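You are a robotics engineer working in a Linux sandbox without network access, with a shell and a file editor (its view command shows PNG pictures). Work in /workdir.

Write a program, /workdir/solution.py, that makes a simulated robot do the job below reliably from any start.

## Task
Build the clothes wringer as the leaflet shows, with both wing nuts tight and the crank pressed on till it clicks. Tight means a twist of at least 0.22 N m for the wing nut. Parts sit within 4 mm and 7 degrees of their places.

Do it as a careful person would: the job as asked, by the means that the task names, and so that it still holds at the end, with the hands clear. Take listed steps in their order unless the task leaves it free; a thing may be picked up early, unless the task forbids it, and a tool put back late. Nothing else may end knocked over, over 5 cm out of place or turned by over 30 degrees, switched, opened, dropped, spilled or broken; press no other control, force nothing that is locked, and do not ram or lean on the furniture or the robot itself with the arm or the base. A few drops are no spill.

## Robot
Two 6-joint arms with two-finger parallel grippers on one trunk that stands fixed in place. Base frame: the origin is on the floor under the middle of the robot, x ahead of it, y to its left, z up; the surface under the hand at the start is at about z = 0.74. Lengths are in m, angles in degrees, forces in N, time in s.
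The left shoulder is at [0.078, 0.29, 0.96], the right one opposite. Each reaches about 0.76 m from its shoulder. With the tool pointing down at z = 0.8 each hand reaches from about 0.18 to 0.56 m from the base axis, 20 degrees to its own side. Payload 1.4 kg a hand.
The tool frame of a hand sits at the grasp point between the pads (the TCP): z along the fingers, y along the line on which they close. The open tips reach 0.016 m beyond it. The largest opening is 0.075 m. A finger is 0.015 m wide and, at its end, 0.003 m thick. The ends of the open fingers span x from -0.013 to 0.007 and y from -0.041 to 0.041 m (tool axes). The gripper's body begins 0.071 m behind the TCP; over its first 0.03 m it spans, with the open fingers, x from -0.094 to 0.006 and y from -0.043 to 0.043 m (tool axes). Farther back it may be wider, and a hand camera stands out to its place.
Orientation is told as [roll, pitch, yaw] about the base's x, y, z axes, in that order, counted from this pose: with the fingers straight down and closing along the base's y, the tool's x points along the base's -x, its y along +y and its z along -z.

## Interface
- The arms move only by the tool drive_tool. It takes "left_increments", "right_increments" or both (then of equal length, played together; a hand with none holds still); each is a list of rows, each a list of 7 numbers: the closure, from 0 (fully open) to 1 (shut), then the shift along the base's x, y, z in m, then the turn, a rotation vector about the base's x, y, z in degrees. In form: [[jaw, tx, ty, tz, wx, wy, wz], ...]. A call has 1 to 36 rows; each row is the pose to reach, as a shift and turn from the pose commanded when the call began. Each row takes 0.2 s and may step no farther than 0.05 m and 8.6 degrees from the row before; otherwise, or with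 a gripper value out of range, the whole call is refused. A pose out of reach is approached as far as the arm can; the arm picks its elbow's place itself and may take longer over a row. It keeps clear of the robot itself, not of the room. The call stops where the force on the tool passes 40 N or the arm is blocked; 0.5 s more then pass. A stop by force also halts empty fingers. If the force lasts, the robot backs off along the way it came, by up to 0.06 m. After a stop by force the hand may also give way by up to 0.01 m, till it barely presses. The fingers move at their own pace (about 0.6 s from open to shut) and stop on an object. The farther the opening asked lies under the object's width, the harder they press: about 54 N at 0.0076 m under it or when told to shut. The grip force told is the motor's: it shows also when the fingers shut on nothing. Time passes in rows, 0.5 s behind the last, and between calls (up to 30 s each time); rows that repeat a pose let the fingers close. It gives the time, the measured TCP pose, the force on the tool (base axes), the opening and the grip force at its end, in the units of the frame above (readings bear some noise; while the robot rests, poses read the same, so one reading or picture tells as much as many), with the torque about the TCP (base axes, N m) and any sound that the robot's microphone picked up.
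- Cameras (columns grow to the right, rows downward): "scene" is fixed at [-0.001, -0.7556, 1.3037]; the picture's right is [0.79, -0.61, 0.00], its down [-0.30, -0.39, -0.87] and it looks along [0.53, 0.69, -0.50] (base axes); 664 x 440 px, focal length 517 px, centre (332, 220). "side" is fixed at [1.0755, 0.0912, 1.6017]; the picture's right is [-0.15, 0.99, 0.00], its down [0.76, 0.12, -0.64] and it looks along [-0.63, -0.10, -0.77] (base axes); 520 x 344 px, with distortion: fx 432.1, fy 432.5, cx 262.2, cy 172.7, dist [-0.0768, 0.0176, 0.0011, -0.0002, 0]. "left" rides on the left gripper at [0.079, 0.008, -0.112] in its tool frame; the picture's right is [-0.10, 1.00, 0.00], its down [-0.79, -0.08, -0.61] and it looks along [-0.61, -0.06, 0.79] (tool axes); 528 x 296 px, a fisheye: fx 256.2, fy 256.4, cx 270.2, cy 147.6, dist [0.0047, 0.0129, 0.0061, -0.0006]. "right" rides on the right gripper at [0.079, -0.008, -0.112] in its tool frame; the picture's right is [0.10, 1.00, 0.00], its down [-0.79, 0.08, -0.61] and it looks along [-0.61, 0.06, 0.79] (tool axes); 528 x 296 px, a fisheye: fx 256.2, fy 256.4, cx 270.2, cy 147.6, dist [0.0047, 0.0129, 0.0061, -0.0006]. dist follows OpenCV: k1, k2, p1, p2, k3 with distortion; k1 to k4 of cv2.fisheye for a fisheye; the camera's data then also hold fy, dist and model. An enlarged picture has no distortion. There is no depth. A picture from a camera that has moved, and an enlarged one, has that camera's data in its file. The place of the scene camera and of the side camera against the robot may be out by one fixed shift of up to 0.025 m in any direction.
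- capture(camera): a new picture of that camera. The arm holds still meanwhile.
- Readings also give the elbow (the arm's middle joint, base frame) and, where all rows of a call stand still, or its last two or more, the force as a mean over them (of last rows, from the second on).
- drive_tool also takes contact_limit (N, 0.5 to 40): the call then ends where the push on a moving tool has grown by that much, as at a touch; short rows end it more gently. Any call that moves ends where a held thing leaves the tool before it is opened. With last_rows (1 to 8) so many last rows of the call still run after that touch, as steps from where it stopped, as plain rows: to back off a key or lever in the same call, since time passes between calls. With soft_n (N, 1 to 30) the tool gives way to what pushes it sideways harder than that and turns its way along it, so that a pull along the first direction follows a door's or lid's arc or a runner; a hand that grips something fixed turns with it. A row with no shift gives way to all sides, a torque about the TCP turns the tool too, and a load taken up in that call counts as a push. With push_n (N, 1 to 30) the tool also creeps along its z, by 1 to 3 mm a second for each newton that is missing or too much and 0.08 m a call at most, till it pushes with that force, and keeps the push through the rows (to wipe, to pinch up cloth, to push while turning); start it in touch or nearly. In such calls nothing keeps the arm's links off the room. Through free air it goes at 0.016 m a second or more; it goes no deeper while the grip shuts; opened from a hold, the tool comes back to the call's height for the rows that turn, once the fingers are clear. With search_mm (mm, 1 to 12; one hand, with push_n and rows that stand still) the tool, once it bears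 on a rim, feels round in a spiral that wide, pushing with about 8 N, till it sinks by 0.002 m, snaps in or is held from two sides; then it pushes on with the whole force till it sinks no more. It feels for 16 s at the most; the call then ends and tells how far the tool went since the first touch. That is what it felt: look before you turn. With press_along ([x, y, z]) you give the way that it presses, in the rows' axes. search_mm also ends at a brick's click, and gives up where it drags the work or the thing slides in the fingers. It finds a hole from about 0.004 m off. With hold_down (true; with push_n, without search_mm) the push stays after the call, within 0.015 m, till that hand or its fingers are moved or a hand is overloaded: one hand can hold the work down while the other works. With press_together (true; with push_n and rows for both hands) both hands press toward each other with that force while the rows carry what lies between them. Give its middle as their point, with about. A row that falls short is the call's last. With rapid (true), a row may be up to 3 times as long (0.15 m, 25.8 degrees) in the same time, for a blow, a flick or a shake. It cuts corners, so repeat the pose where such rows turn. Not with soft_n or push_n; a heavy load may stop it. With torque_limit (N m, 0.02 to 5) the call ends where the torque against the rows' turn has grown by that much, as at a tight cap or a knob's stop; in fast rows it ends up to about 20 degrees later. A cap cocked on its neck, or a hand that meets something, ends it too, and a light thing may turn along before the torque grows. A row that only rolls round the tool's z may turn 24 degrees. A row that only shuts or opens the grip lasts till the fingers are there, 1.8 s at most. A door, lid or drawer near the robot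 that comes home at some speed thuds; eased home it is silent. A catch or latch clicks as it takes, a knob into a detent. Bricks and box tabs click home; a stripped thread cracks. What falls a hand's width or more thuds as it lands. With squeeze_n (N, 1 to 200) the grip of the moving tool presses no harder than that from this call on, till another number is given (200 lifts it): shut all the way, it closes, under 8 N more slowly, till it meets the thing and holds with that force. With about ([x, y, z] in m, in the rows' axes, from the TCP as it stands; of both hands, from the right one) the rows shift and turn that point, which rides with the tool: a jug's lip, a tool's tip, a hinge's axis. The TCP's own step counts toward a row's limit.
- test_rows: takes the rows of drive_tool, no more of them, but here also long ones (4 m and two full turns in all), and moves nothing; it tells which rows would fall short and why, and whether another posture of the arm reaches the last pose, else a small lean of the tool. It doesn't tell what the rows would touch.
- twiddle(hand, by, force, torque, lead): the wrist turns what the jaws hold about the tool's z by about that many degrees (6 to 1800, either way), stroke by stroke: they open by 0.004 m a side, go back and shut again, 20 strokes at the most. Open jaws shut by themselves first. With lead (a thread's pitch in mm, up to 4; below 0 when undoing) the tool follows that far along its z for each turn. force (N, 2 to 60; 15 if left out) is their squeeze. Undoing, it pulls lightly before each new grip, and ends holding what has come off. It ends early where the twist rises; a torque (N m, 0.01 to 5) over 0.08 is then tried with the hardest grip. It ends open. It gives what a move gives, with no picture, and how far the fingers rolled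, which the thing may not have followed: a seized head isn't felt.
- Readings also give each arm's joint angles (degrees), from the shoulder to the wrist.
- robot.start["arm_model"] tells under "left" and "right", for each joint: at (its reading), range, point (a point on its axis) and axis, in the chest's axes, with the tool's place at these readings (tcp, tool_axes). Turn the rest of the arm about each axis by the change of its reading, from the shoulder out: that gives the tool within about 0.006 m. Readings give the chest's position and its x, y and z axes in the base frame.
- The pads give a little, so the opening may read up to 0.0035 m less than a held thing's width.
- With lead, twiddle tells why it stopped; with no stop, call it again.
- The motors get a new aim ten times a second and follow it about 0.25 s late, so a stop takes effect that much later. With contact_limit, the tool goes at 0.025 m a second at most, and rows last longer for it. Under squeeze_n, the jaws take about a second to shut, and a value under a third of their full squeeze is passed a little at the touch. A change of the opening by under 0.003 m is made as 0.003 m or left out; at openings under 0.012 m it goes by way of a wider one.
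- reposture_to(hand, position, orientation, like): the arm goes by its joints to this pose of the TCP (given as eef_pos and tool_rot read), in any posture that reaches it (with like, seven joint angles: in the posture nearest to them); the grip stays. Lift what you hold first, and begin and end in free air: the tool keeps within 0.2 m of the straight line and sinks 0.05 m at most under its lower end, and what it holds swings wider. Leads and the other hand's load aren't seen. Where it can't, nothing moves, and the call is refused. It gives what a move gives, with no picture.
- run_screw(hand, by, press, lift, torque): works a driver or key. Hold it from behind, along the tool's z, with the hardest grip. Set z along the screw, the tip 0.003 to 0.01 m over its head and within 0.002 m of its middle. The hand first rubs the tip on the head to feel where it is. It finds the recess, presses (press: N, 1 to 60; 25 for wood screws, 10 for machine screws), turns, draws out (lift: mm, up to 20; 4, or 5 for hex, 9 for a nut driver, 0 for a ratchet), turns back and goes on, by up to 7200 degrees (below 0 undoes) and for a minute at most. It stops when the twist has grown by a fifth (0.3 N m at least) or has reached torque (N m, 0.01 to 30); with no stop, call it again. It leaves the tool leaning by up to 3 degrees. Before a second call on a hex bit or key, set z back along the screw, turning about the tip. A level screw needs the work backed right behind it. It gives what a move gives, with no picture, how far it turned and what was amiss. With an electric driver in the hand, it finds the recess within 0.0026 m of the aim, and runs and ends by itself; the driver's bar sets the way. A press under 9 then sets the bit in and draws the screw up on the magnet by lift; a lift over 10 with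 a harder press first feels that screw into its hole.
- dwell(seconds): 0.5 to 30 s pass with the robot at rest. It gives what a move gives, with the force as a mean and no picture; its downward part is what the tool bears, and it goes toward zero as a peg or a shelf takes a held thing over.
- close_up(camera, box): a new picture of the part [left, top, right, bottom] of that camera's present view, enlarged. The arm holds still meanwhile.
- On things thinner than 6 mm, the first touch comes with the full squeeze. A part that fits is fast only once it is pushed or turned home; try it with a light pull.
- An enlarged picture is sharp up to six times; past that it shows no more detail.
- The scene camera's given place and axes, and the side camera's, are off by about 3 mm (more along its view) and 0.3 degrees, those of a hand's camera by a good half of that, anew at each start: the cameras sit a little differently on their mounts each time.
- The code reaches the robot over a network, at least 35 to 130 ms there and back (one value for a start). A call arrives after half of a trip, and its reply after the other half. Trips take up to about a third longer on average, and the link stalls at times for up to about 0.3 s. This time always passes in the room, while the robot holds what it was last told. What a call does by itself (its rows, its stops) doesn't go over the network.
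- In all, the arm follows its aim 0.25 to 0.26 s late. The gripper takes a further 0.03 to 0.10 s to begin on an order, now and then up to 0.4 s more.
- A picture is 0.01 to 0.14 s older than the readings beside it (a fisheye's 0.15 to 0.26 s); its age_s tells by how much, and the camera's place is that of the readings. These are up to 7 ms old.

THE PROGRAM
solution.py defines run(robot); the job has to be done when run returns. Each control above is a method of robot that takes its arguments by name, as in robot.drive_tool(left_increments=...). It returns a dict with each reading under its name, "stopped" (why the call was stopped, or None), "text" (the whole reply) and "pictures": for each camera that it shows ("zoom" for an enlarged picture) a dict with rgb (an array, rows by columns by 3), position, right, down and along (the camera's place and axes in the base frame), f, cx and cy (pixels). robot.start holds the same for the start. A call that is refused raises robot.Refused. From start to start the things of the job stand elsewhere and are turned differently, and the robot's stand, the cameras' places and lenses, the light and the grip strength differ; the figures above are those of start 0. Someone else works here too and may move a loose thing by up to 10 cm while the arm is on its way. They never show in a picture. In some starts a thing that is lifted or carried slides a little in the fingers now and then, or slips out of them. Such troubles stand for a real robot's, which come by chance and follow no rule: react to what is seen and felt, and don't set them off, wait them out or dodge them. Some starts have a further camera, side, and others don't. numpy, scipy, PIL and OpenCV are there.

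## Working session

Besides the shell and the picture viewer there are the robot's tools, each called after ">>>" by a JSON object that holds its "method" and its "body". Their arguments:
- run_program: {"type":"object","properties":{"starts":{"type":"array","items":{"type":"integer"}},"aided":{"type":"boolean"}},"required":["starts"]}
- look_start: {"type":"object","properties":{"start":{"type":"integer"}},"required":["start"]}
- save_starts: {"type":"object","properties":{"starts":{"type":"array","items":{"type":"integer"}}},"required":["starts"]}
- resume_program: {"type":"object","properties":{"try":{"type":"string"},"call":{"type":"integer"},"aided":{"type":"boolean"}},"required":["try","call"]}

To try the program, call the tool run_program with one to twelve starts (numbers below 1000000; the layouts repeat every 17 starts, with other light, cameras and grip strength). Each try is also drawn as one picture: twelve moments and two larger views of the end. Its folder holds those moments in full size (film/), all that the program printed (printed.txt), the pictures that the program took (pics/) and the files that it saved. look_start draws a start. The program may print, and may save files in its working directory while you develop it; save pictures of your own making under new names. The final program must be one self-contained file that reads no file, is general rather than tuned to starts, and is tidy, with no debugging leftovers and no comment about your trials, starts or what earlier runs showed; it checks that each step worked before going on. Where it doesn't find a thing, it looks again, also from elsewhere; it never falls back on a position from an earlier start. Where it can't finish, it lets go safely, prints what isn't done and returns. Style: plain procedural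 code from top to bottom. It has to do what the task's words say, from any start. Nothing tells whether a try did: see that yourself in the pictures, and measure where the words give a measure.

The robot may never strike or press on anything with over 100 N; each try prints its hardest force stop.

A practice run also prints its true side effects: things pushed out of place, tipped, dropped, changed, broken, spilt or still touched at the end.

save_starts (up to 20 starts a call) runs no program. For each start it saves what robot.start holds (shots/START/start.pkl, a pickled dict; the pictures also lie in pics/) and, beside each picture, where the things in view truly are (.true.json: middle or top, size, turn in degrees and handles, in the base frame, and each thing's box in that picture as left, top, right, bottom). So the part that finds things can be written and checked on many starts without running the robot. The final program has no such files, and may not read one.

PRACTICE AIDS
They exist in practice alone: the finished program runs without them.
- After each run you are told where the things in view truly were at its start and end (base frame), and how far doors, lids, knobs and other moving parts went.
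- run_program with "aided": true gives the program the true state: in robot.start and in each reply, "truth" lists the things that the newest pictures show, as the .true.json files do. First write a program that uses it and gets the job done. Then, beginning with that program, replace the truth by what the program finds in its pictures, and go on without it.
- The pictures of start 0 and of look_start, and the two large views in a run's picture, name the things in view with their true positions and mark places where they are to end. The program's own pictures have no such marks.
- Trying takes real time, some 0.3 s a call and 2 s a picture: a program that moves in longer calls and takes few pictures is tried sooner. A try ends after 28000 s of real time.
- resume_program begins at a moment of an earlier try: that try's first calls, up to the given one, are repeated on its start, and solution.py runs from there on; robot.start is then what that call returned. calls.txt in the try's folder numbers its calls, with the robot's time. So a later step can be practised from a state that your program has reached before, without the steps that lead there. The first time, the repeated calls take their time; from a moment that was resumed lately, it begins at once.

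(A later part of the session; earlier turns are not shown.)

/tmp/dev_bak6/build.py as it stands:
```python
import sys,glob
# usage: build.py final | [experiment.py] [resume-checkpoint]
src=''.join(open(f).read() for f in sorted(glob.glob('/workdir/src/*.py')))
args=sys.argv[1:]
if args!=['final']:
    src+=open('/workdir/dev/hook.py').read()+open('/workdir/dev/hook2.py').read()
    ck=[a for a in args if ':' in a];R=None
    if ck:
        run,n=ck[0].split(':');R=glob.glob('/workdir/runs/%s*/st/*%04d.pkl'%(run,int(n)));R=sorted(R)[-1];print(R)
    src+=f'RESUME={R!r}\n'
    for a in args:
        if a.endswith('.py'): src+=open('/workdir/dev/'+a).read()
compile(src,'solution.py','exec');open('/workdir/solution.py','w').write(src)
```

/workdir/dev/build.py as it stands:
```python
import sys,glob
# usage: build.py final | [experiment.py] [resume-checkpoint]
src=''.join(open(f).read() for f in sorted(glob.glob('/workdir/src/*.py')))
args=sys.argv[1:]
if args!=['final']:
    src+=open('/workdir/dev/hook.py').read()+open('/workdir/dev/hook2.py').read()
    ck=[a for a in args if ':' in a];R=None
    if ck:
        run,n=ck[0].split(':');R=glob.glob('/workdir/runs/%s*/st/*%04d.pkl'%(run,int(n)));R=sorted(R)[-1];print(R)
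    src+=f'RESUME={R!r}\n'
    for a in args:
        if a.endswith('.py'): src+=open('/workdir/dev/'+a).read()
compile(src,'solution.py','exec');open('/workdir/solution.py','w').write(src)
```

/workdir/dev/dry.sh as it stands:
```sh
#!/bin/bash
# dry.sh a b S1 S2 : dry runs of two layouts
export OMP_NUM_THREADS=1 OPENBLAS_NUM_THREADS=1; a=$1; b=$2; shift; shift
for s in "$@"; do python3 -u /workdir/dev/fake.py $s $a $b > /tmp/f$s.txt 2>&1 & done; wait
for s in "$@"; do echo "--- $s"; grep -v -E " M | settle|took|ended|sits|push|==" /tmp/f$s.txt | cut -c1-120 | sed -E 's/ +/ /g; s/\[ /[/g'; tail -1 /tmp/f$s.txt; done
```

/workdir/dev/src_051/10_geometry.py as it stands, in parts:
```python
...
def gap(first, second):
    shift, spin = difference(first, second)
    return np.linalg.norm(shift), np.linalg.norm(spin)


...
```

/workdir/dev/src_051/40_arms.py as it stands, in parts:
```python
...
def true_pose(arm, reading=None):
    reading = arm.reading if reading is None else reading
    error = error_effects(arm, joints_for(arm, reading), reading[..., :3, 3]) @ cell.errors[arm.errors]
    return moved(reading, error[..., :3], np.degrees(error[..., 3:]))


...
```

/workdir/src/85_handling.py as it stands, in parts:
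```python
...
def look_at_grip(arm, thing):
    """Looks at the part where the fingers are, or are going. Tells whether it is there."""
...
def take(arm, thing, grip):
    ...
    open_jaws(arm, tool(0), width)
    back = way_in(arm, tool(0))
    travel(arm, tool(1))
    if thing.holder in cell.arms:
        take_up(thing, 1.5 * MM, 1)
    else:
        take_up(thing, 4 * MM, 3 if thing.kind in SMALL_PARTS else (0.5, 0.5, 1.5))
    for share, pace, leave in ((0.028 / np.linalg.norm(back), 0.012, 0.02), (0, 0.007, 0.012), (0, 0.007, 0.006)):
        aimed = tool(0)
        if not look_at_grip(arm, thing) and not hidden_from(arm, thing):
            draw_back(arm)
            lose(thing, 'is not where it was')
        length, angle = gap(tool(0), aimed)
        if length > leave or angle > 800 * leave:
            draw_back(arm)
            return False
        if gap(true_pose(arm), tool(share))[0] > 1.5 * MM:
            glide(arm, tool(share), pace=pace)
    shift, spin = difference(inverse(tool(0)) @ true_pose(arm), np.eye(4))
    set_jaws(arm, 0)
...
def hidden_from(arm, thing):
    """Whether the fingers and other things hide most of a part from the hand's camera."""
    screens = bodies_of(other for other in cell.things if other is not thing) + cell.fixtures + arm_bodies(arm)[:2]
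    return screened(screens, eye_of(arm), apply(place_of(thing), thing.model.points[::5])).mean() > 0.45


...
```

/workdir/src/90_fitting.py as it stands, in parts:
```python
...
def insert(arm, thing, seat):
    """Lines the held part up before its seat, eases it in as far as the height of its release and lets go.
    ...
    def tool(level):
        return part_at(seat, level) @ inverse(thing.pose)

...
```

```bash
cd /workdir && for f in runs/049_*/out.txt runs/052_*/out.txt runs/042_*/out.txt; do n=$(grep -c "is not where it was" $f); [ $n -gt 0 ] && echo "== $f" && grep -B7 "is not where it was" $f | grep -E "fit |not where" | cut -c1-150; done | head -120; cat dev/hook2.py | head -120
```

```text
== runs/049_start61/out.txt
[481 858s]  fit l wing nut 0.24 n55 x9 e-13 [  1.5   3.6 -13.8] [-0.   1.8  0.5]
[481 858s]  fit l wing nut 0.37 n97 x18 e-11 BOLD [ 22.8 -13.4  15.8] [  3.6   1.  -14. ]
wing nut: the wing nut is not where it was
[699 1295s]  fit r wing nut 0.67 n81 x1 e20 [ 0.4  0.1 -0.2] [ 0.8 -2.  -0.8]
[701 1303s]  fit r wing nut 0.75 n82 x0 e27 [ 0.1  0.2 -0.1] [-0.4 -0.2  0.2]
[707 1315s]  fit r wing nut 0.72 n130 x7 e36 [ 0.6 -0.1 -1.6] [-1.4 -0.3  7.9]
[709 1318s]  fit r wing nut 0.36 n112 x17 e-12 [ 1.2 -1.2  4.9] [-0.4  0.2 -0.3]
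[709 1318s]  fit r wing nut 0.48 n133 x22 e-0 BOLD [-15.2  -1.4 -14.7] [ 7.6 -1.  29.3]
wing nut: the wing nut is not where it was
== runs/049_start63/out.txt
[726 1336s]  fit l wing nut 0.73 n104 x1 e32 [0.2 0.5 0.2] [ 0.2 -0.5 -4.1]
[726 1336s]  fit l wing nut 0.73 n104 x1 e32 [0.2 0.5 0.2] [ 0.2 -0.5 -4.1]
[726 1336s]  fit l frame 0.69 n173 x4 e46 [-0.6  2.5 -1. ] [0.1 0.1 0.3]
[734 1354s]  fit r wing nut 0.39 n111 x11 e-8 [-10.    7.3   5.7] [ 0.6  3.5 -0.6]
[734 1354s]  fit r wing nut 0.31 n92 x4 e-12 BOLD [-10.    7.5   5.3] [ 3.8  4.3 -0.4]
wing nut: the wing nut is not where it was
== runs/049_start66/out.txt
[296 534s]  fit l pinned bearing 0.24 n250 x20 e-53 [-1.5 -5.6 11.4] [-6.2 -3.4 -7.9]
[296 534s]  fit l pinned bearing 0.41 n222 x17 e-8 BOLD [-18.   -6.3   4.9] [16.5 -4.3 32.7]
pinned bearing: the pinned bearing is not where it was
== runs/049_start69/out.txt
[365 595s]  fit r pinned bearing 0.19 n159 x40 e-50 [ 16.1 -14.5  12.8] [-2.2 -4.2 -7.8]
[365 595s]  fit r pinned bearing 0.14 n209 x17 e-64 BOLD [ 12.9 -17.3  20.1] [-4.4 -2.1 -9.9]
pinned bearing: the pinned bearing is not where it was
== runs/049_start70/out.txt
[65 145s]  fit l bottom bearing 0.26 n250 x24 e-48 [ 2.3 -3.9 26.2] [-4.7  4.8  3. ]
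[65 145s]  fit l bottom bearing 0.40 n275 x15 e-9 BOLD [-4.3 -1.1 23.9] [ 20.6 -15.6 -10.8]
bottom bearing: the bottom bearing is not where it was
[756 1432s]  fit l wing nut 0.73 n91 x0 e28 [0.  0.1 0.1] [ 0.  -0.5  0.5]
[759 1440s]  fit l wing nut 0.70 n90 x0 e25 [ 0.  -0.4 -0.1] [-0.8  0.2  0. ]
[767 1460s]  fit r wing nut 0.29 n107 x35 e-25 [17.6 -6.3 -5.7] [ 0.6 -9.  -9. ]
[767 1460s]  fit r wing nut 0.23 n126 x20 e-31 BOLD [-13.3  12.2  13.3] [-20.5   0.9  27.6]
wing nut: the wing nut is not where it was
[788 1500s]  fit r wing nut 0.66 n87 x1 e21 [0.8 0.5 0.5] [-0.7 -0.3  0.7]
[790 1506s]  fit r wing nut 0.69 n87 x0 e24 [ 0.7 -0.  -0.3] [ 0.4 -0.2  0.8]
[796 1519s]  fit r wing nut 0.35 n44 x29 e-13 [  6.3 -10.4 -16. ] [-5.   7.2  4.5]
[796 1519s]  fit r wing nut 0.38 n86 x23 e-11 BOLD [12.6 -8.7 25.5] [ 2.4 27.1  9.2]
wing nut: the wing nut is not where it was
== runs/049_start76/out.txt
[347 587s]  fit l pinned bearing 0.70 n142 x1 e39 [ 1.2  0.2 -1.1] [ 0.5  0.5 -0.1]
[350 595s]  fit l pinned bearing 0.74 n144 x0 e46 [-0.  -0.1  0.3] [-0.2 -0.1 -0.2]
[358 613s]  fit r pinned bearing 0.45 n34 x47 e-15 [-14.9  12.4 -19.9] [-5.9 -6.8  6.6]
[358 613s]  fit r pinned bearing 0.39 n230 x25 e-14 BOLD [-22.6  11.9  17.4] [-12.   -3.  -31.9]
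pinned bearing: the pinned bearing is not where it was
== runs/049_start81/out.txt
[67 149s]  fit l bottom bearing 0.77 n233 x0 e81 [-0.5  1.6 -1.1] [ 0.4 -0.3 -0.2]
[69 151s]  fit l bottom bearing 0.41 n186 x66 e-24 [-3.3 -1.7 -6.5] [ 0.1 -2.2 -0.2]
[69 151s]  fit l bottom bearing 0.42 n191 x19 e-6 BOLD [  3.6 -23.4   8.2] [ 0.9 21.6  8. ]
bottom bearing: the bottom bearing is not where it was
== runs/049_start82/out.txt
[315 568s]  fit l pinned bearing 0.19 n49 x25 e-20 [ -0.4   9.6 -20. ] [ 4.5  3.1 -6.5]
[315 568s]  fit l pinned bearing 0.14 n30 x20 e-15 BOLD [ -6.3  25.7 -21.5] [-0.1  7.3  6.7]
pinned bearing: the pinned bearing is not where it was
== runs/049_start84/out.txt
[915 1640s]  fit l feed board 0.62 n143 x6 e26 [-4.3  7.   6.8] [-0.1 -0.4 -0.2]
[915 1640s]  fit l feed board 0.68 n124 x5 e30 BOLD [-14.8   6.9   6.5] [ 0.1 -0.2 -0.2]
[917 1642s]  fit l feed board 0.69 n134 x29 e26 [-0.3  1.1 -3.8] [ 0.2  0.  -0.1]
[917 1642s]  fit l feed board 0.63 n148 x26 e23 BOLD [ 4.8  1.  -3.9] [ 0.2  0.1 -0.1]
[919 1645s]  fit l feed board 0.46 n107 x66 e-18 [-1.3 -4.  -3.2] [-0.2  0.3  0.2]
[919 1645s]  fit l feed board 0.22 n134 x20 e-33 BOLD [ -6.8 -10.8  -2.3] [-0.1  0.6  2.7]
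feed board: the feed board is not where it was
== runs/049_start90/out.txt
[509 936s]  fit r wing nut 0.69 n84 x1 e22 [0.3 0.1 0. ] [ 0.9 -1.3 -0.9]
[512 951s]  fit r wing nut 0.75 n84 x0 e27 [ 0.2 -0.9  0.2] [-0.1  0.1 -0.2]
[520 978s]  fit l wing nut 0.32 n135 x26 e-23 [ -2.1  11.7 -15. ] [-0.8  2.1  8.3]
[520 978s]  fit l wing nut 0.37 n131 x13 e-11 BOLD [  4.3  14.  -12.8] [-5.9 19.9 14.3]
wing nut: the wing nut is not where it was
== runs/049_start94/out.txt
[405 730s]  fit l spring 0.50 n262 x13 e30 [ 0.3 -7.8 -3.9] [-9.5  0.1 -1.1]
[405 730s]  fit l spring 0.50 n241 x3 e30 BOLD [ 0.  -9.4 -5.4] [-10.5   1.1  -2.6]
[407 735s]  fit l spring 0.23 n324 x31 e-56 [-3.1 -0.8  5. ] [0.2 0.6 0.9]
[407 735s]  fit l spring 0.29 n299 x8 e-27 BOLD [-0.8 -2.7  7.3] [-24.1  -0.8  -2.4]
spring: the spring is not where it was
== runs/052_start74/out.txt
[235 423s]  fit r tall bearing 0.55 n329 x3 e41 [ 5.1 -0.2 -1.4] [-0.5 -3.8 -0.9]
[235 423s]  fit r tall bearing 0.60 n262 x3 e46 BOLD [  3.8  -0.5 -11.3] [-1.4 -9.3 -2.1]
[237 426s]  fit r tall bearing 0.25 n291 x42 e-63 [-3.6 -5.7 -2.1] [-0.6  0.3  0.2]
[237 426s]  fit r tall bearing 0.50 n295 x16 e19 BOLD [ -9.5  17.8 -13.4] [  1.  -17.5  -1.2]
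tall bearing: the tall bearing is not where it was
== runs/052_start75/out.txt
[695 1230s]  fit l wing nut 0.71 n77 x0 e23 [ 0.2  0.1 -0.6] [ 1.  -0.9  0.3]
[697 1236s]  fit l wing nut 0.75 n79 x0 e26 [-0.2  0.2  0.1] [-0.6 -0.2 -1. ]
[704 1254s]  fit r wing nut 0.19 n121 x23 e-36 [-5.8 11.5 12.2] [-3.4  6.   5.4]
[704 1254s]  fit r wing nut 0.23 n125 x20 e-31 BOLD [-8.9  6.8 24. ] [-4.5 14.6 23.4]
wing nut: the wing nut is not where it was
== runs/052_start79/out.txt
[495 860s]  fit r bridge 0.45 n214 x34 e-5 [ -2.6 -14.   22. ] [-0.8 -0.5  0.1]
[495 860s]  fit r bridge 0.18 n178 x32 e-53 BOLD [ -8.7 -15.2  18. ] [ 0.4 -2.   5.6]
bridge: the bridge is not where it was
[1151 2135s]  fit r frame 0.62 n201 x2 e40 [ 1.5 -0.4  0.3] [ 0.7 -0.  -0.4]
[1151 2135s]  fit r grey roller 0.71 n72 x2 e21 [ 1.8 -1.4  0.8] [ 0.   0.  -0.1]
[1153 2139s]  fit r frame 0.66 n165 x2 e39 [ 1.1 -0.5 -1.2] [-0.2  0.3 -0.3]
[1153 2139s]  fit r grey roller 0.68 n69 x1 e18 [-0.1  0.6 -0.5] [-0.1  0.  -0.1]
[1156 2148s]  fit r crank 0.15 n136 x10 e-40 [-10.4   2.6   4.5] [ 0.2 -0.4  2.4]
[1156 2148s]  fit r crank 0.20 n98 x19 e-28 BOLD [ 20.  -20.3  13. ] [-0.9 -0.2  5.7]
crank: the crank is not where it was
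== runs/052_start85/out.txt
[543 982s]  fit r bridge 0.78 n174 x7 e60 [ 1.5 -1.5 -3.9] [0.2 0.6 0.2]
[547 997s]  fit l frame 0.71 n78 x1 e22 [-0.5 -1.3 -0.2] [-0.   0.2 -0.1]
[551 1006s]  fit r bridge 0.24 n144 x21 e-33 [-13.8  -3.2 -10.6] [ 0.1 -0.2  2.8]
[551 1006s]  fit r bridge 0.25 n121 x30 e-30 BOLD [-29.3 -26.8 -11.9] [-0.9 -0.1  2.3]
bridge: the bridge is not where it was
== runs/052_start91/out.txt
[465 870s]  fit l frame 0.69 n56 x0 e15 [-0.3 -0.1 -0.2] [-0.1  0.1  0. ]
[469 881s]  fit r frame 0.72 n165 x1 e49 [-0.7 -0.6  1.4] [0.1 0.1 0.4]
[471 886s]  fit r frame 0.73 n139 x1 e42 [ 0.1 -0.3  1.5] [0.1 0.2 0.2]
[475 909s]  fit l spring 0.26 n313 x13 e-38 [ 4.2 -0.1  5.2] [ 5.5  0.1 -8.8]
[475 909s]  fit l spring 0.40 n184 x11 e2 BOLD [  3.5  13.  -11.3] [  6.9 -23.5   2.8]
spring: the spring is not where it was
== runs/052_start92/out.txt
[294 522s]  fit l pinned bearing 0.67 n203 x0 e50 [-0.4  0.  -0.2] [-0.  -0.8 -0.3]
[296 525s]  fit l pinned bearing 0.63 n119 x2 e24 [-0.5 -0.2 -1. ] [ 0.   0.2 -0. ]
[298 527s]  fit l pinned bearing 0.61 n58 x35 e-0 [ 0.2  0.3 -3.6] [-0.1 -0.   0.2]
[298 527s]  fit l pinned bearing 0.37 n142 x17 e-13 BOLD [  3.2 -10.5  20.6] [  1.4   5.3 -11.1]
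pinned bearing: the pinned bearing is not where it was
[308 546s]  fit r frame 0.76 n103 x0 e35 [0.8 0.2 0.3] [ 0.1 -0.2 -0. ]
[312 560s]  fit l pinned bearing 0.68 n188 x0 e50 [ 0.7  0.5 -0.1] [-0.2 -0.3 -0.3]
[314 562s]  fit l pinned bearing 0.59 n111 x0 e19 [-0.4  0.2 -0.1] [ 0.1 -0.   0.2]
[314 562s]  fit l pinned bearing 0.59 n135 x0 e23 BOLD [-0.2  0.2  0. ] [ 1.1 -1.6  1.2]
def say(T):
    z=T[:3,2];return f'tilt{np.degrees(np.arccos(-z[2])):.0f} yaw{np.degrees(np.arctan2(z[1],z[0])):.0f}'
def inF(T): return mm(apply(inverse(cell.frame.pose),T if T.shape==(3,) else T[:3,3]))
def tilt_of(thing,seat):
    return np.round(min((difference(inverse(cell.frame.pose)@place_of(thing),seat.place@y)[1] for y in symmetries(thing.kind)),key=np.linalg.norm),1)
def vs_truth(thing):
    T=DEV.truth if isinstance(DEV.truth,list) else DEV.truth.get('things',[])
    C=[np.array(t['centre']) for t in T if t['name'].split()[-1]==thing.kind.split()[-1]];F=[np.array(t['centre']) for t in T if 'frame' in t['name']]
    if F: DEV.F=F[0]
    if not C or not hasattr(DEV,'F'): return ''
    m=middle_of(thing)-middle_of(cell.frame)+DEV.F;return 'err'+str(mm(min((m-c for c in C),key=np.linalg.norm)))
def more_hooks():
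    _wrap('take',lambda arm,thing,grip:log('TAKE',arm.name[0],thing.kind,inF(middle_of(thing)),f'w{grip.widths[0]*1e3:.0f}',say(place_of(thing)@grip.poses[0]),mm(apply(grip.poses[0],PAD_SPOT))),
          lambda r,arm,thing,grip:log(' took',f'{arm.width*1e3:.1f}',vs_truth(thing),rel(inverse(thing.pose),grip.poses[0])) if r else log(' REPLAN'))
    _wrap('set_down',lambda arm,thing,place:log('SETDOWN',inF(place),say(place@inverse(thing.pose))))
    _wrap('pass_on',lambda arm,thing,place,grip:log('PASS',mm(place[:3,3]),difference(place,np.eye(4))[1],say(place@inverse(thing.pose))))
    _wrap('insert',lambda arm,thing,seat:log('INSERT',arm.name[0],thing.kind,mm(seat.place[:3,3]),f'h{seat.height*1e3:.0f}',say(cell.frame.pose@seat.goal@inverse(thing.pose))),
          lambda r,arm,thing,seat,*a:log(' ended at',mm(thing.pose[:3,3]),difference(thing.pose,np.eye(4))[1]))
    _wrap('measure',None,lambda r,cams,thing,seat,level,*a:cams and log(' M',''.join(c.name[0] for c in cams),'' if thing.kind in r else 'UNSEEN','' if 'frame' in r else 'NOFRAME',f'L{level*1e3:.0f}',inF(place_of(thing)),tilt_of(thing,seat),'v',np.round([vagueness(seat,doubt_against_frame(thing,p)) for p in site_points(seat,level)],1),vs_truth(thing),'F',np.round(thing.holder.force) if thing.holder in cell.arms else ''))
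    _wrap('survey',None,lambda r:(log('survey lacks',[k for k in SMALL_PARTS+LARGE_PARTS+('parts board',) if lacking(k)]),checkpoint('survey')))
    _wrap('fill',None,lambda r,seat:checkpoint(seat.kind))
    _wrap('swing',None,lambda r,arm,nut,h,**k:arm.opening==0 and log('  swing',round(h),round(heading_of(arm),1),mm(arm.width),arm.force,arm.torque))
    _wrap('stroke',lambda arm,nut,end:log(' STROKE',mm(nut.pose[:3,3]),round(yaw_of(place_of(nut))),rel(true_pose(arm),swing_pose(nut,heading_of(arm))),round(heading_of(arm))))
    _wrap('sits',None,lambda r,seat,cams:log(' sits',r,mm(offsets(seat.part,seat,0)).tolist()))
    _wrap('push',None,lambda r,arm,p,f:log('  push',arm.name[0],np.round(np.linalg.norm(f)),inF(apply(true_pose(arm),FINGERTIPS)),arm.force))
    _wrap('touch',None,lambda r,arm,*a:log('TOUCH',arm.name[0],say(true_pose(arm)),inF(apply(true_pose(arm),FINGERTIPS))))
    _wrap('search',lambda k:lacking(k) and log('SEARCH',k))
    _wrap('rub',lambda arm,thing,seat,r:log(' RUB',mm(r)))
    _wrap('post_camera',None,lambda r,arm,*a:log(' post',arm.name[0],r,inF(eye_of(arm))))
    for name in ('recover','put_away','find_shaft','let_go_'): _wrap(name,lambda *a,name=name:log(name.upper()))
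    _wrap('drive',None,_driven)
    _wrap('route',None,lambda r,arm,goal,worst=0:r is None and worst>1000 and dump(dict(cell=vars(cell),goal=goal,arm=arm),('st' if os.path.isdir('st') else '/tmp')+f'/noway{DEV.calls:04d}.pkl'))
    _wrap('start_thread',None,lambda r,arm,*a:log(' caught',r,arm.force,arm.torque))
def _driven(r,arm,commands,*a,**k):
    if os.path.isdir('st') and not r:
        caller=[f.name for f in traceback.extract_stack(limit=7) if f.name in('settle','follow')]
        if caller and len(commands)>2:
            with open('sag.txt','a') as h: print(caller[-1],arm.side,sum(t.borne for t in held_by(arm)),*np.round(np.r_[arm.joints,joints_for(arm,arm.command),arm.play,arm.sag],3),file=h)
```

```bash
cd /workdir && rm -rf runs/050_* && python3 - <<'E'
import sys; sys.path.insert(0,'/workdir/dev'); from sub import *
sub('85',("""        aimed = tool(0)
        if not look_at_grip(arm, thing) and not hidden_from(arm, thing):
""","""        aimed = tool(0)
        between_fingers = gap(true_pose(arm), aimed)[0] < 0.01
        if not (look_at_grip(arm, thing) or between_fingers or hidden_from(arm, thing)):
"""))
E
python3 dev/build.py && (time dev/dry.sh 0 17 2 7) 2>&1 | tail -90
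```

```text
[101 151s] TAKE l grey roller [-66.7 217. 34.6] w44 tilt18 yaw-53 [1. -20. -3.9]
[111 164s] INSERT l grey roller [0. 0. 89.2] h1 tilt90 yaw10
[115 174s] post r True [-221.2 -223.1 281.4]
[118 178s] post r True [-79.3 -303.5 282.8]
[122 182s] post r True [-137.5 -241.2 375.3]
[145 211s] TAKE l tall bearing [-134.1 147.2 28.9] w27 tilt60 yaw-1 [-4. 0. 37.]
[155 224s] INSERT l tall bearing [0. 126. 90.] h1 tilt60 yaw-0
[159 233s] post r True [-199.5 -75.6 263.5]
[162 240s] post r True [57.1 -81.4 249.9]
[165 244s] post r True [-72.1 -148.4 262.9]
[181 268s] TAKE r tall bearing [-134.3 -145.9 30.4] w27 tilt50 yaw-0 [-4. 0. 37.]
[191 280s] INSERT r tall bearing [0. -126. 90.] h1 tilt50 yaw-0
[195 289s] post l True [-218.1 -1.6 348.1]
[198 291s] post l True [-218.1 -1.6 348.2]
[201 297s] post l True [-143.1 119. 263.3]
[217 320s] TAKE l cream roller [-60.7 296.4 29.1] w44 tilt20 yaw0 [0. 0. 4.]
[227 333s] INSERT l cream roller [0. 0. 134.2] h1 tilt48 yaw-28
[231 343s] post r True [-220.2 -223. 282.8]
[234 347s] post r True [-369. -101.1 295.6]
[238 351s] post r True [-326.5 -89.3 411.4]
[259 375s] TAKE l pinned bearing [-131.6 -34.7 23.3] w27 tilt50 yaw10 [11. 0. 16.]
[269 389s] INSERT l pinned bearing [0. 126. 135.] h18 tilt50 yaw-0
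[273 398s] post r True [-217. -0.7 348.3]
[276 400s] post r True [-216.9 -0.7 348. ]
[279 404s] post r True [-140.3 -120.3 263.9]
[292 422s] TAKE r pinned bearing [-146.8 -93.9 22.8] w27 tilt49 yaw29 [11. 0. 16.]
[302 434s] INSERT r pinned bearing [0. -126. 135.] h18 tilt50 yaw-0
[306 443s] post l True [-218.1 -1.6 348.1]
[309 445s] post l True [-218.1 -1.6 348.2]
[312 450s] post l True [-143.1 119. 263.3]
[325 468s] TAKE l spring [-135.6 94.3 23.3] w17 tilt40 yaw-44 [-0.7 -0.7 31.7]
[335 479s] INSERT l spring [0. 126. 153.] h2 tilt40 yaw-0
[339 488s] post r True [-199. -75.3 246.3]
[342 490s] post r True [-199. -75.3 246. ]
[345 493s] post r True [-72.1 -148.4 245.3]
[357 509s] TAKE r spring [-182.5 -40. 20.3] w17 tilt39 yaw1 [1. 0. 31.7]
[367 522s] INSERT r spring [0. -126. 153.] h2 tilt40 yaw-0
[371 531s] post l True [-201.7 73.4 245.3]
[374 534s] post l True [-201.7 73.4 245.3]
[377 537s] post l True [-74.8 147.7 245.3]
[389 554s] TAKE r bridge [-63.6 -347.9 22.3] w56 tilt40 yaw-1 [0. 30. 9.]
[399 566s] PASS [362.6 103.7 885.2] [46.7 -26.96 112.74] tilt57 yaw70
[401 572s] TAKE l bridge [-241.2 138.8 149.2] w12 tilt46 yaw-74 [15. -40. 6.]
[414 591s] INSERT l bridge [0. 0. 185.] h1 tilt90 yaw-10
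[418 601s] post r True [-155.5 -272.6 291. ]
[422 604s] post r True [-195.4 -197.5 384.2]
[426 608s] post r True [-155.9 -272.6 290.4]
[441 624s] TAKE l wing nut [-205.2 -110.7 17.6] w4 tilt50 yaw-91 [15.3 0. 19.8]
[451 640s] INSERT l wing nut [-20.7 126. 198. ] h4 tilt50 yaw20
[455 649s] post r True [-160.9 -120.3 285.1]
[458 652s] post r True [-161.3 -120.4 284.2]
[461 658s] post r True [-19.6 -157.7 283.3]
[472 674s] TAKE l wing nut [-192.4 146.6 14.7] w11 tilt1 yaw-70 [3.5 10. 5.5]
[482 686s] SETDOWN [-198.6 128.1 13.3] tilt60 yaw-60
[488 700s] TAKE r wing nut [-198.6 128.1 18.3] w4 tilt50 yaw30 [-15.3 0. 19.8]
[498 713s] INSERT r wing nut [20.7 -126. 198. ] h4 tilt50 yaw50
[502 724s] post l True [-54.2 148.1 284.5]
[505 727s] post l True [92.7 148.4 284.2]
[508 730s] post l True [-54. 147.1 284.2]
[519 746s] TAKE r feed board [-64.3 -430.2 23. ] w46 tilt40 yaw-0 [0. 0. 7.]
[529 758s] PASS [361.6 -98.2 885.9] [57.99 -15.54 140. ] tilt57 yaw100
[531 763s] TAKE l feed board [-240.4 -60.8 149.5] w10 tilt69 yaw-98 [13. -131. 5.]
[545 783s] INSERT l feed board [56.5 0. 97. ] h9 tilt90 yaw-60
[548 795s] post r True [58.6 -313.8 197.7]
[552 800s] post r True [-133.5 -331.9 209.9]
[556 804s] post r True [-111.2 -293.9 324.9]
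[570 820s] TAKE l feed board [-62. 375.6 21.6] w46 tilt30 yaw0 [0. -30. 7.]
[580 834s] PASS [362.9 96.9 885.9] [-23.51 40.73 56.77] tilt52 yaw-81
[582 838s] TAKE r feed board [-240.6 139.3 149.9] w10 tilt46 yaw46 [10. 40. 5.]
[595 859s] INSERT r feed board [-56.5 0. 97. ] h1 tilt90 yaw-10
[599 868s] post l True [-227.2 292.4 324.8]
[603 872s] post l True [-183.2 216.9 429. ]
[607 875s] post l True [-160.7 103.2 492.3]
[621 890s] FIND_SHAFT
[626 908s] TAKE r crank [-182.8 -236.3 21.5] w21 tilt38 yaw0 [0. -40. -54.5]
[636 920s] PASS [375.5 118.7 862.3] [46.59 173.87 -0. ] tilt90 yaw10
[638 926s] TAKE l crank [-240.7 139.3 150.2] w21 tilt30 yaw-120 [0. 4. 0.]
[651 947s] PASS [393. 94.1 870.2] [69.18 119.82 -28.65] tilt52 yaw-99
[653 950s] TAKE r crank [-240.7 139.4 149.8] w21 tilt79 yaw79 [0. -40. -54.5]
[666 970s] INSERT r crank [0. -168. 89.2] h6 tilt67 yaw44
[670 983s] post l True [-201.6 8.7 149.5]
[673 985s] post l True [-201.6 8.6 149.5]
[676 987s] post l True [-201.6 8.6 149.5]
[694 1012s] TOUCH l tilt80 yaw-70 [-0.1 134.7 49.9]
[702 1032s] TOUCH r tilt70 yaw80 [0.1 -175.7 88.7]
[706 1038s] == crank cpu 254

real	4m16.461s
user	8m21.072s
sys	0m4.288s
```

```bash
cd /workdir && dev/dry.sh 0 17 0 8 2>&1 | grep -E "^---|PASS|SETDOWN|PUT|==|rror|^[a-z]" | cut -c1-100; grep -c . /tmp/f2.txt; grep -E "^[a-zA-Z]|PUT" /tmp/f2.txt /tmp/f7.txt | head
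```

```text
--- 0
[398 560s] PASS [312.6 -97.9 885.5] [57.99 -15.54 140. ] tilt57 yaw100
[481 685s] SETDOWN [-200.3 61.2 13.3] tilt62 yaw37
[528 759s] PASS [313.2 -1.8 886.2] [-11.78 43.95 28.43] tilt52 yaw-111
[578 832s] PASS [313.2 1.8 886.2] [57.99 -15.54 140. ] tilt52 yaw111
[634 916s] PASS [316.2 121.6 982.6] [0. 180. 0.] tilt90 yaw30
[649 944s] PASS [344.6 94.1 870.5] [69.18 119.82 -28.65] tilt52 yaw-99
[704 1043s] == crank cpu 264
--- 8
[305 440s] SETDOWN [-199.1 47.8 7.5] tilt20 yaw60
[417 617s] PASS [310.5 2.1 885.5] [57.99 -15.54 140. ] tilt52 yaw111
[531 787s] PASS [311.1 -1.8 886.2] [-11.78 43.95 28.43] tilt57 yaw-100
[581 862s] PASS [311.1 1.8 886.2] [57.99 -15.54 140. ] tilt52 yaw111
[638 951s] PASS [285.9 94.1 909. ] [23.51 -40.73 56.77] tilt5 yaw-120
[693 1037s] == crank cpu 250
309
```

```bash
cd /workdir && dev/dry.sh 0 17 9 15 2>&1 | grep -E "^---|PASS|SETDOWN|PUT|==|rror|^[a-z]" | cut -c1-100
```

```text
--- 9
[75 117s] SETDOWN [-198.3 -18.2 7.4] tilt30 yaw-90
[445 652s] SETDOWN [1.4 296. 12.8] tilt60 yaw30
[492 735s] SETDOWN [49.4 -237.7 12.7] tilt67 yaw46
[538 806s] PASS [300. -100. 1004.8] [0. 0. 180.] tilt40 yaw90
[588 882s] PASS [298.2 -3.1 1006.3] [-23.51 40.73 56.77] tilt52 yaw-81
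[645 969s] PASS [352.8 121.6 1009.8] [-0. -90. -0.] tilt40 yaw0
[700 1056s] == crank cpu 286
--- 15
[497 708s] PASS [296.9 1.8 886.5] [57.99 -15.54 140. ] tilt57 yaw100
[547 781s] PASS [296.9 -101.8 886.5] [-11.78 43.95 28.43] tilt52 yaw-111
[603 863s] PASS [310.8 18.7 862.9] [46.59 173.87 -0. ] tilt62 yaw-7
[618 889s] PASS [328.3 94.1 870.9] [69.18 119.82 -28.65] tilt52 yaw-99
[673 979s] == crank cpu 256
```

```bash
cd /workdir && cp -r src dev/src_053 && python3 dev/build.py
grep -n "TIME_CAP\|^RESUME" solution.py
```

```text
2886:TIME_CAP = 3000
2893:            if DEV.t > TIME_CAP: raise TimeUp()
2981:RESUME=None
```

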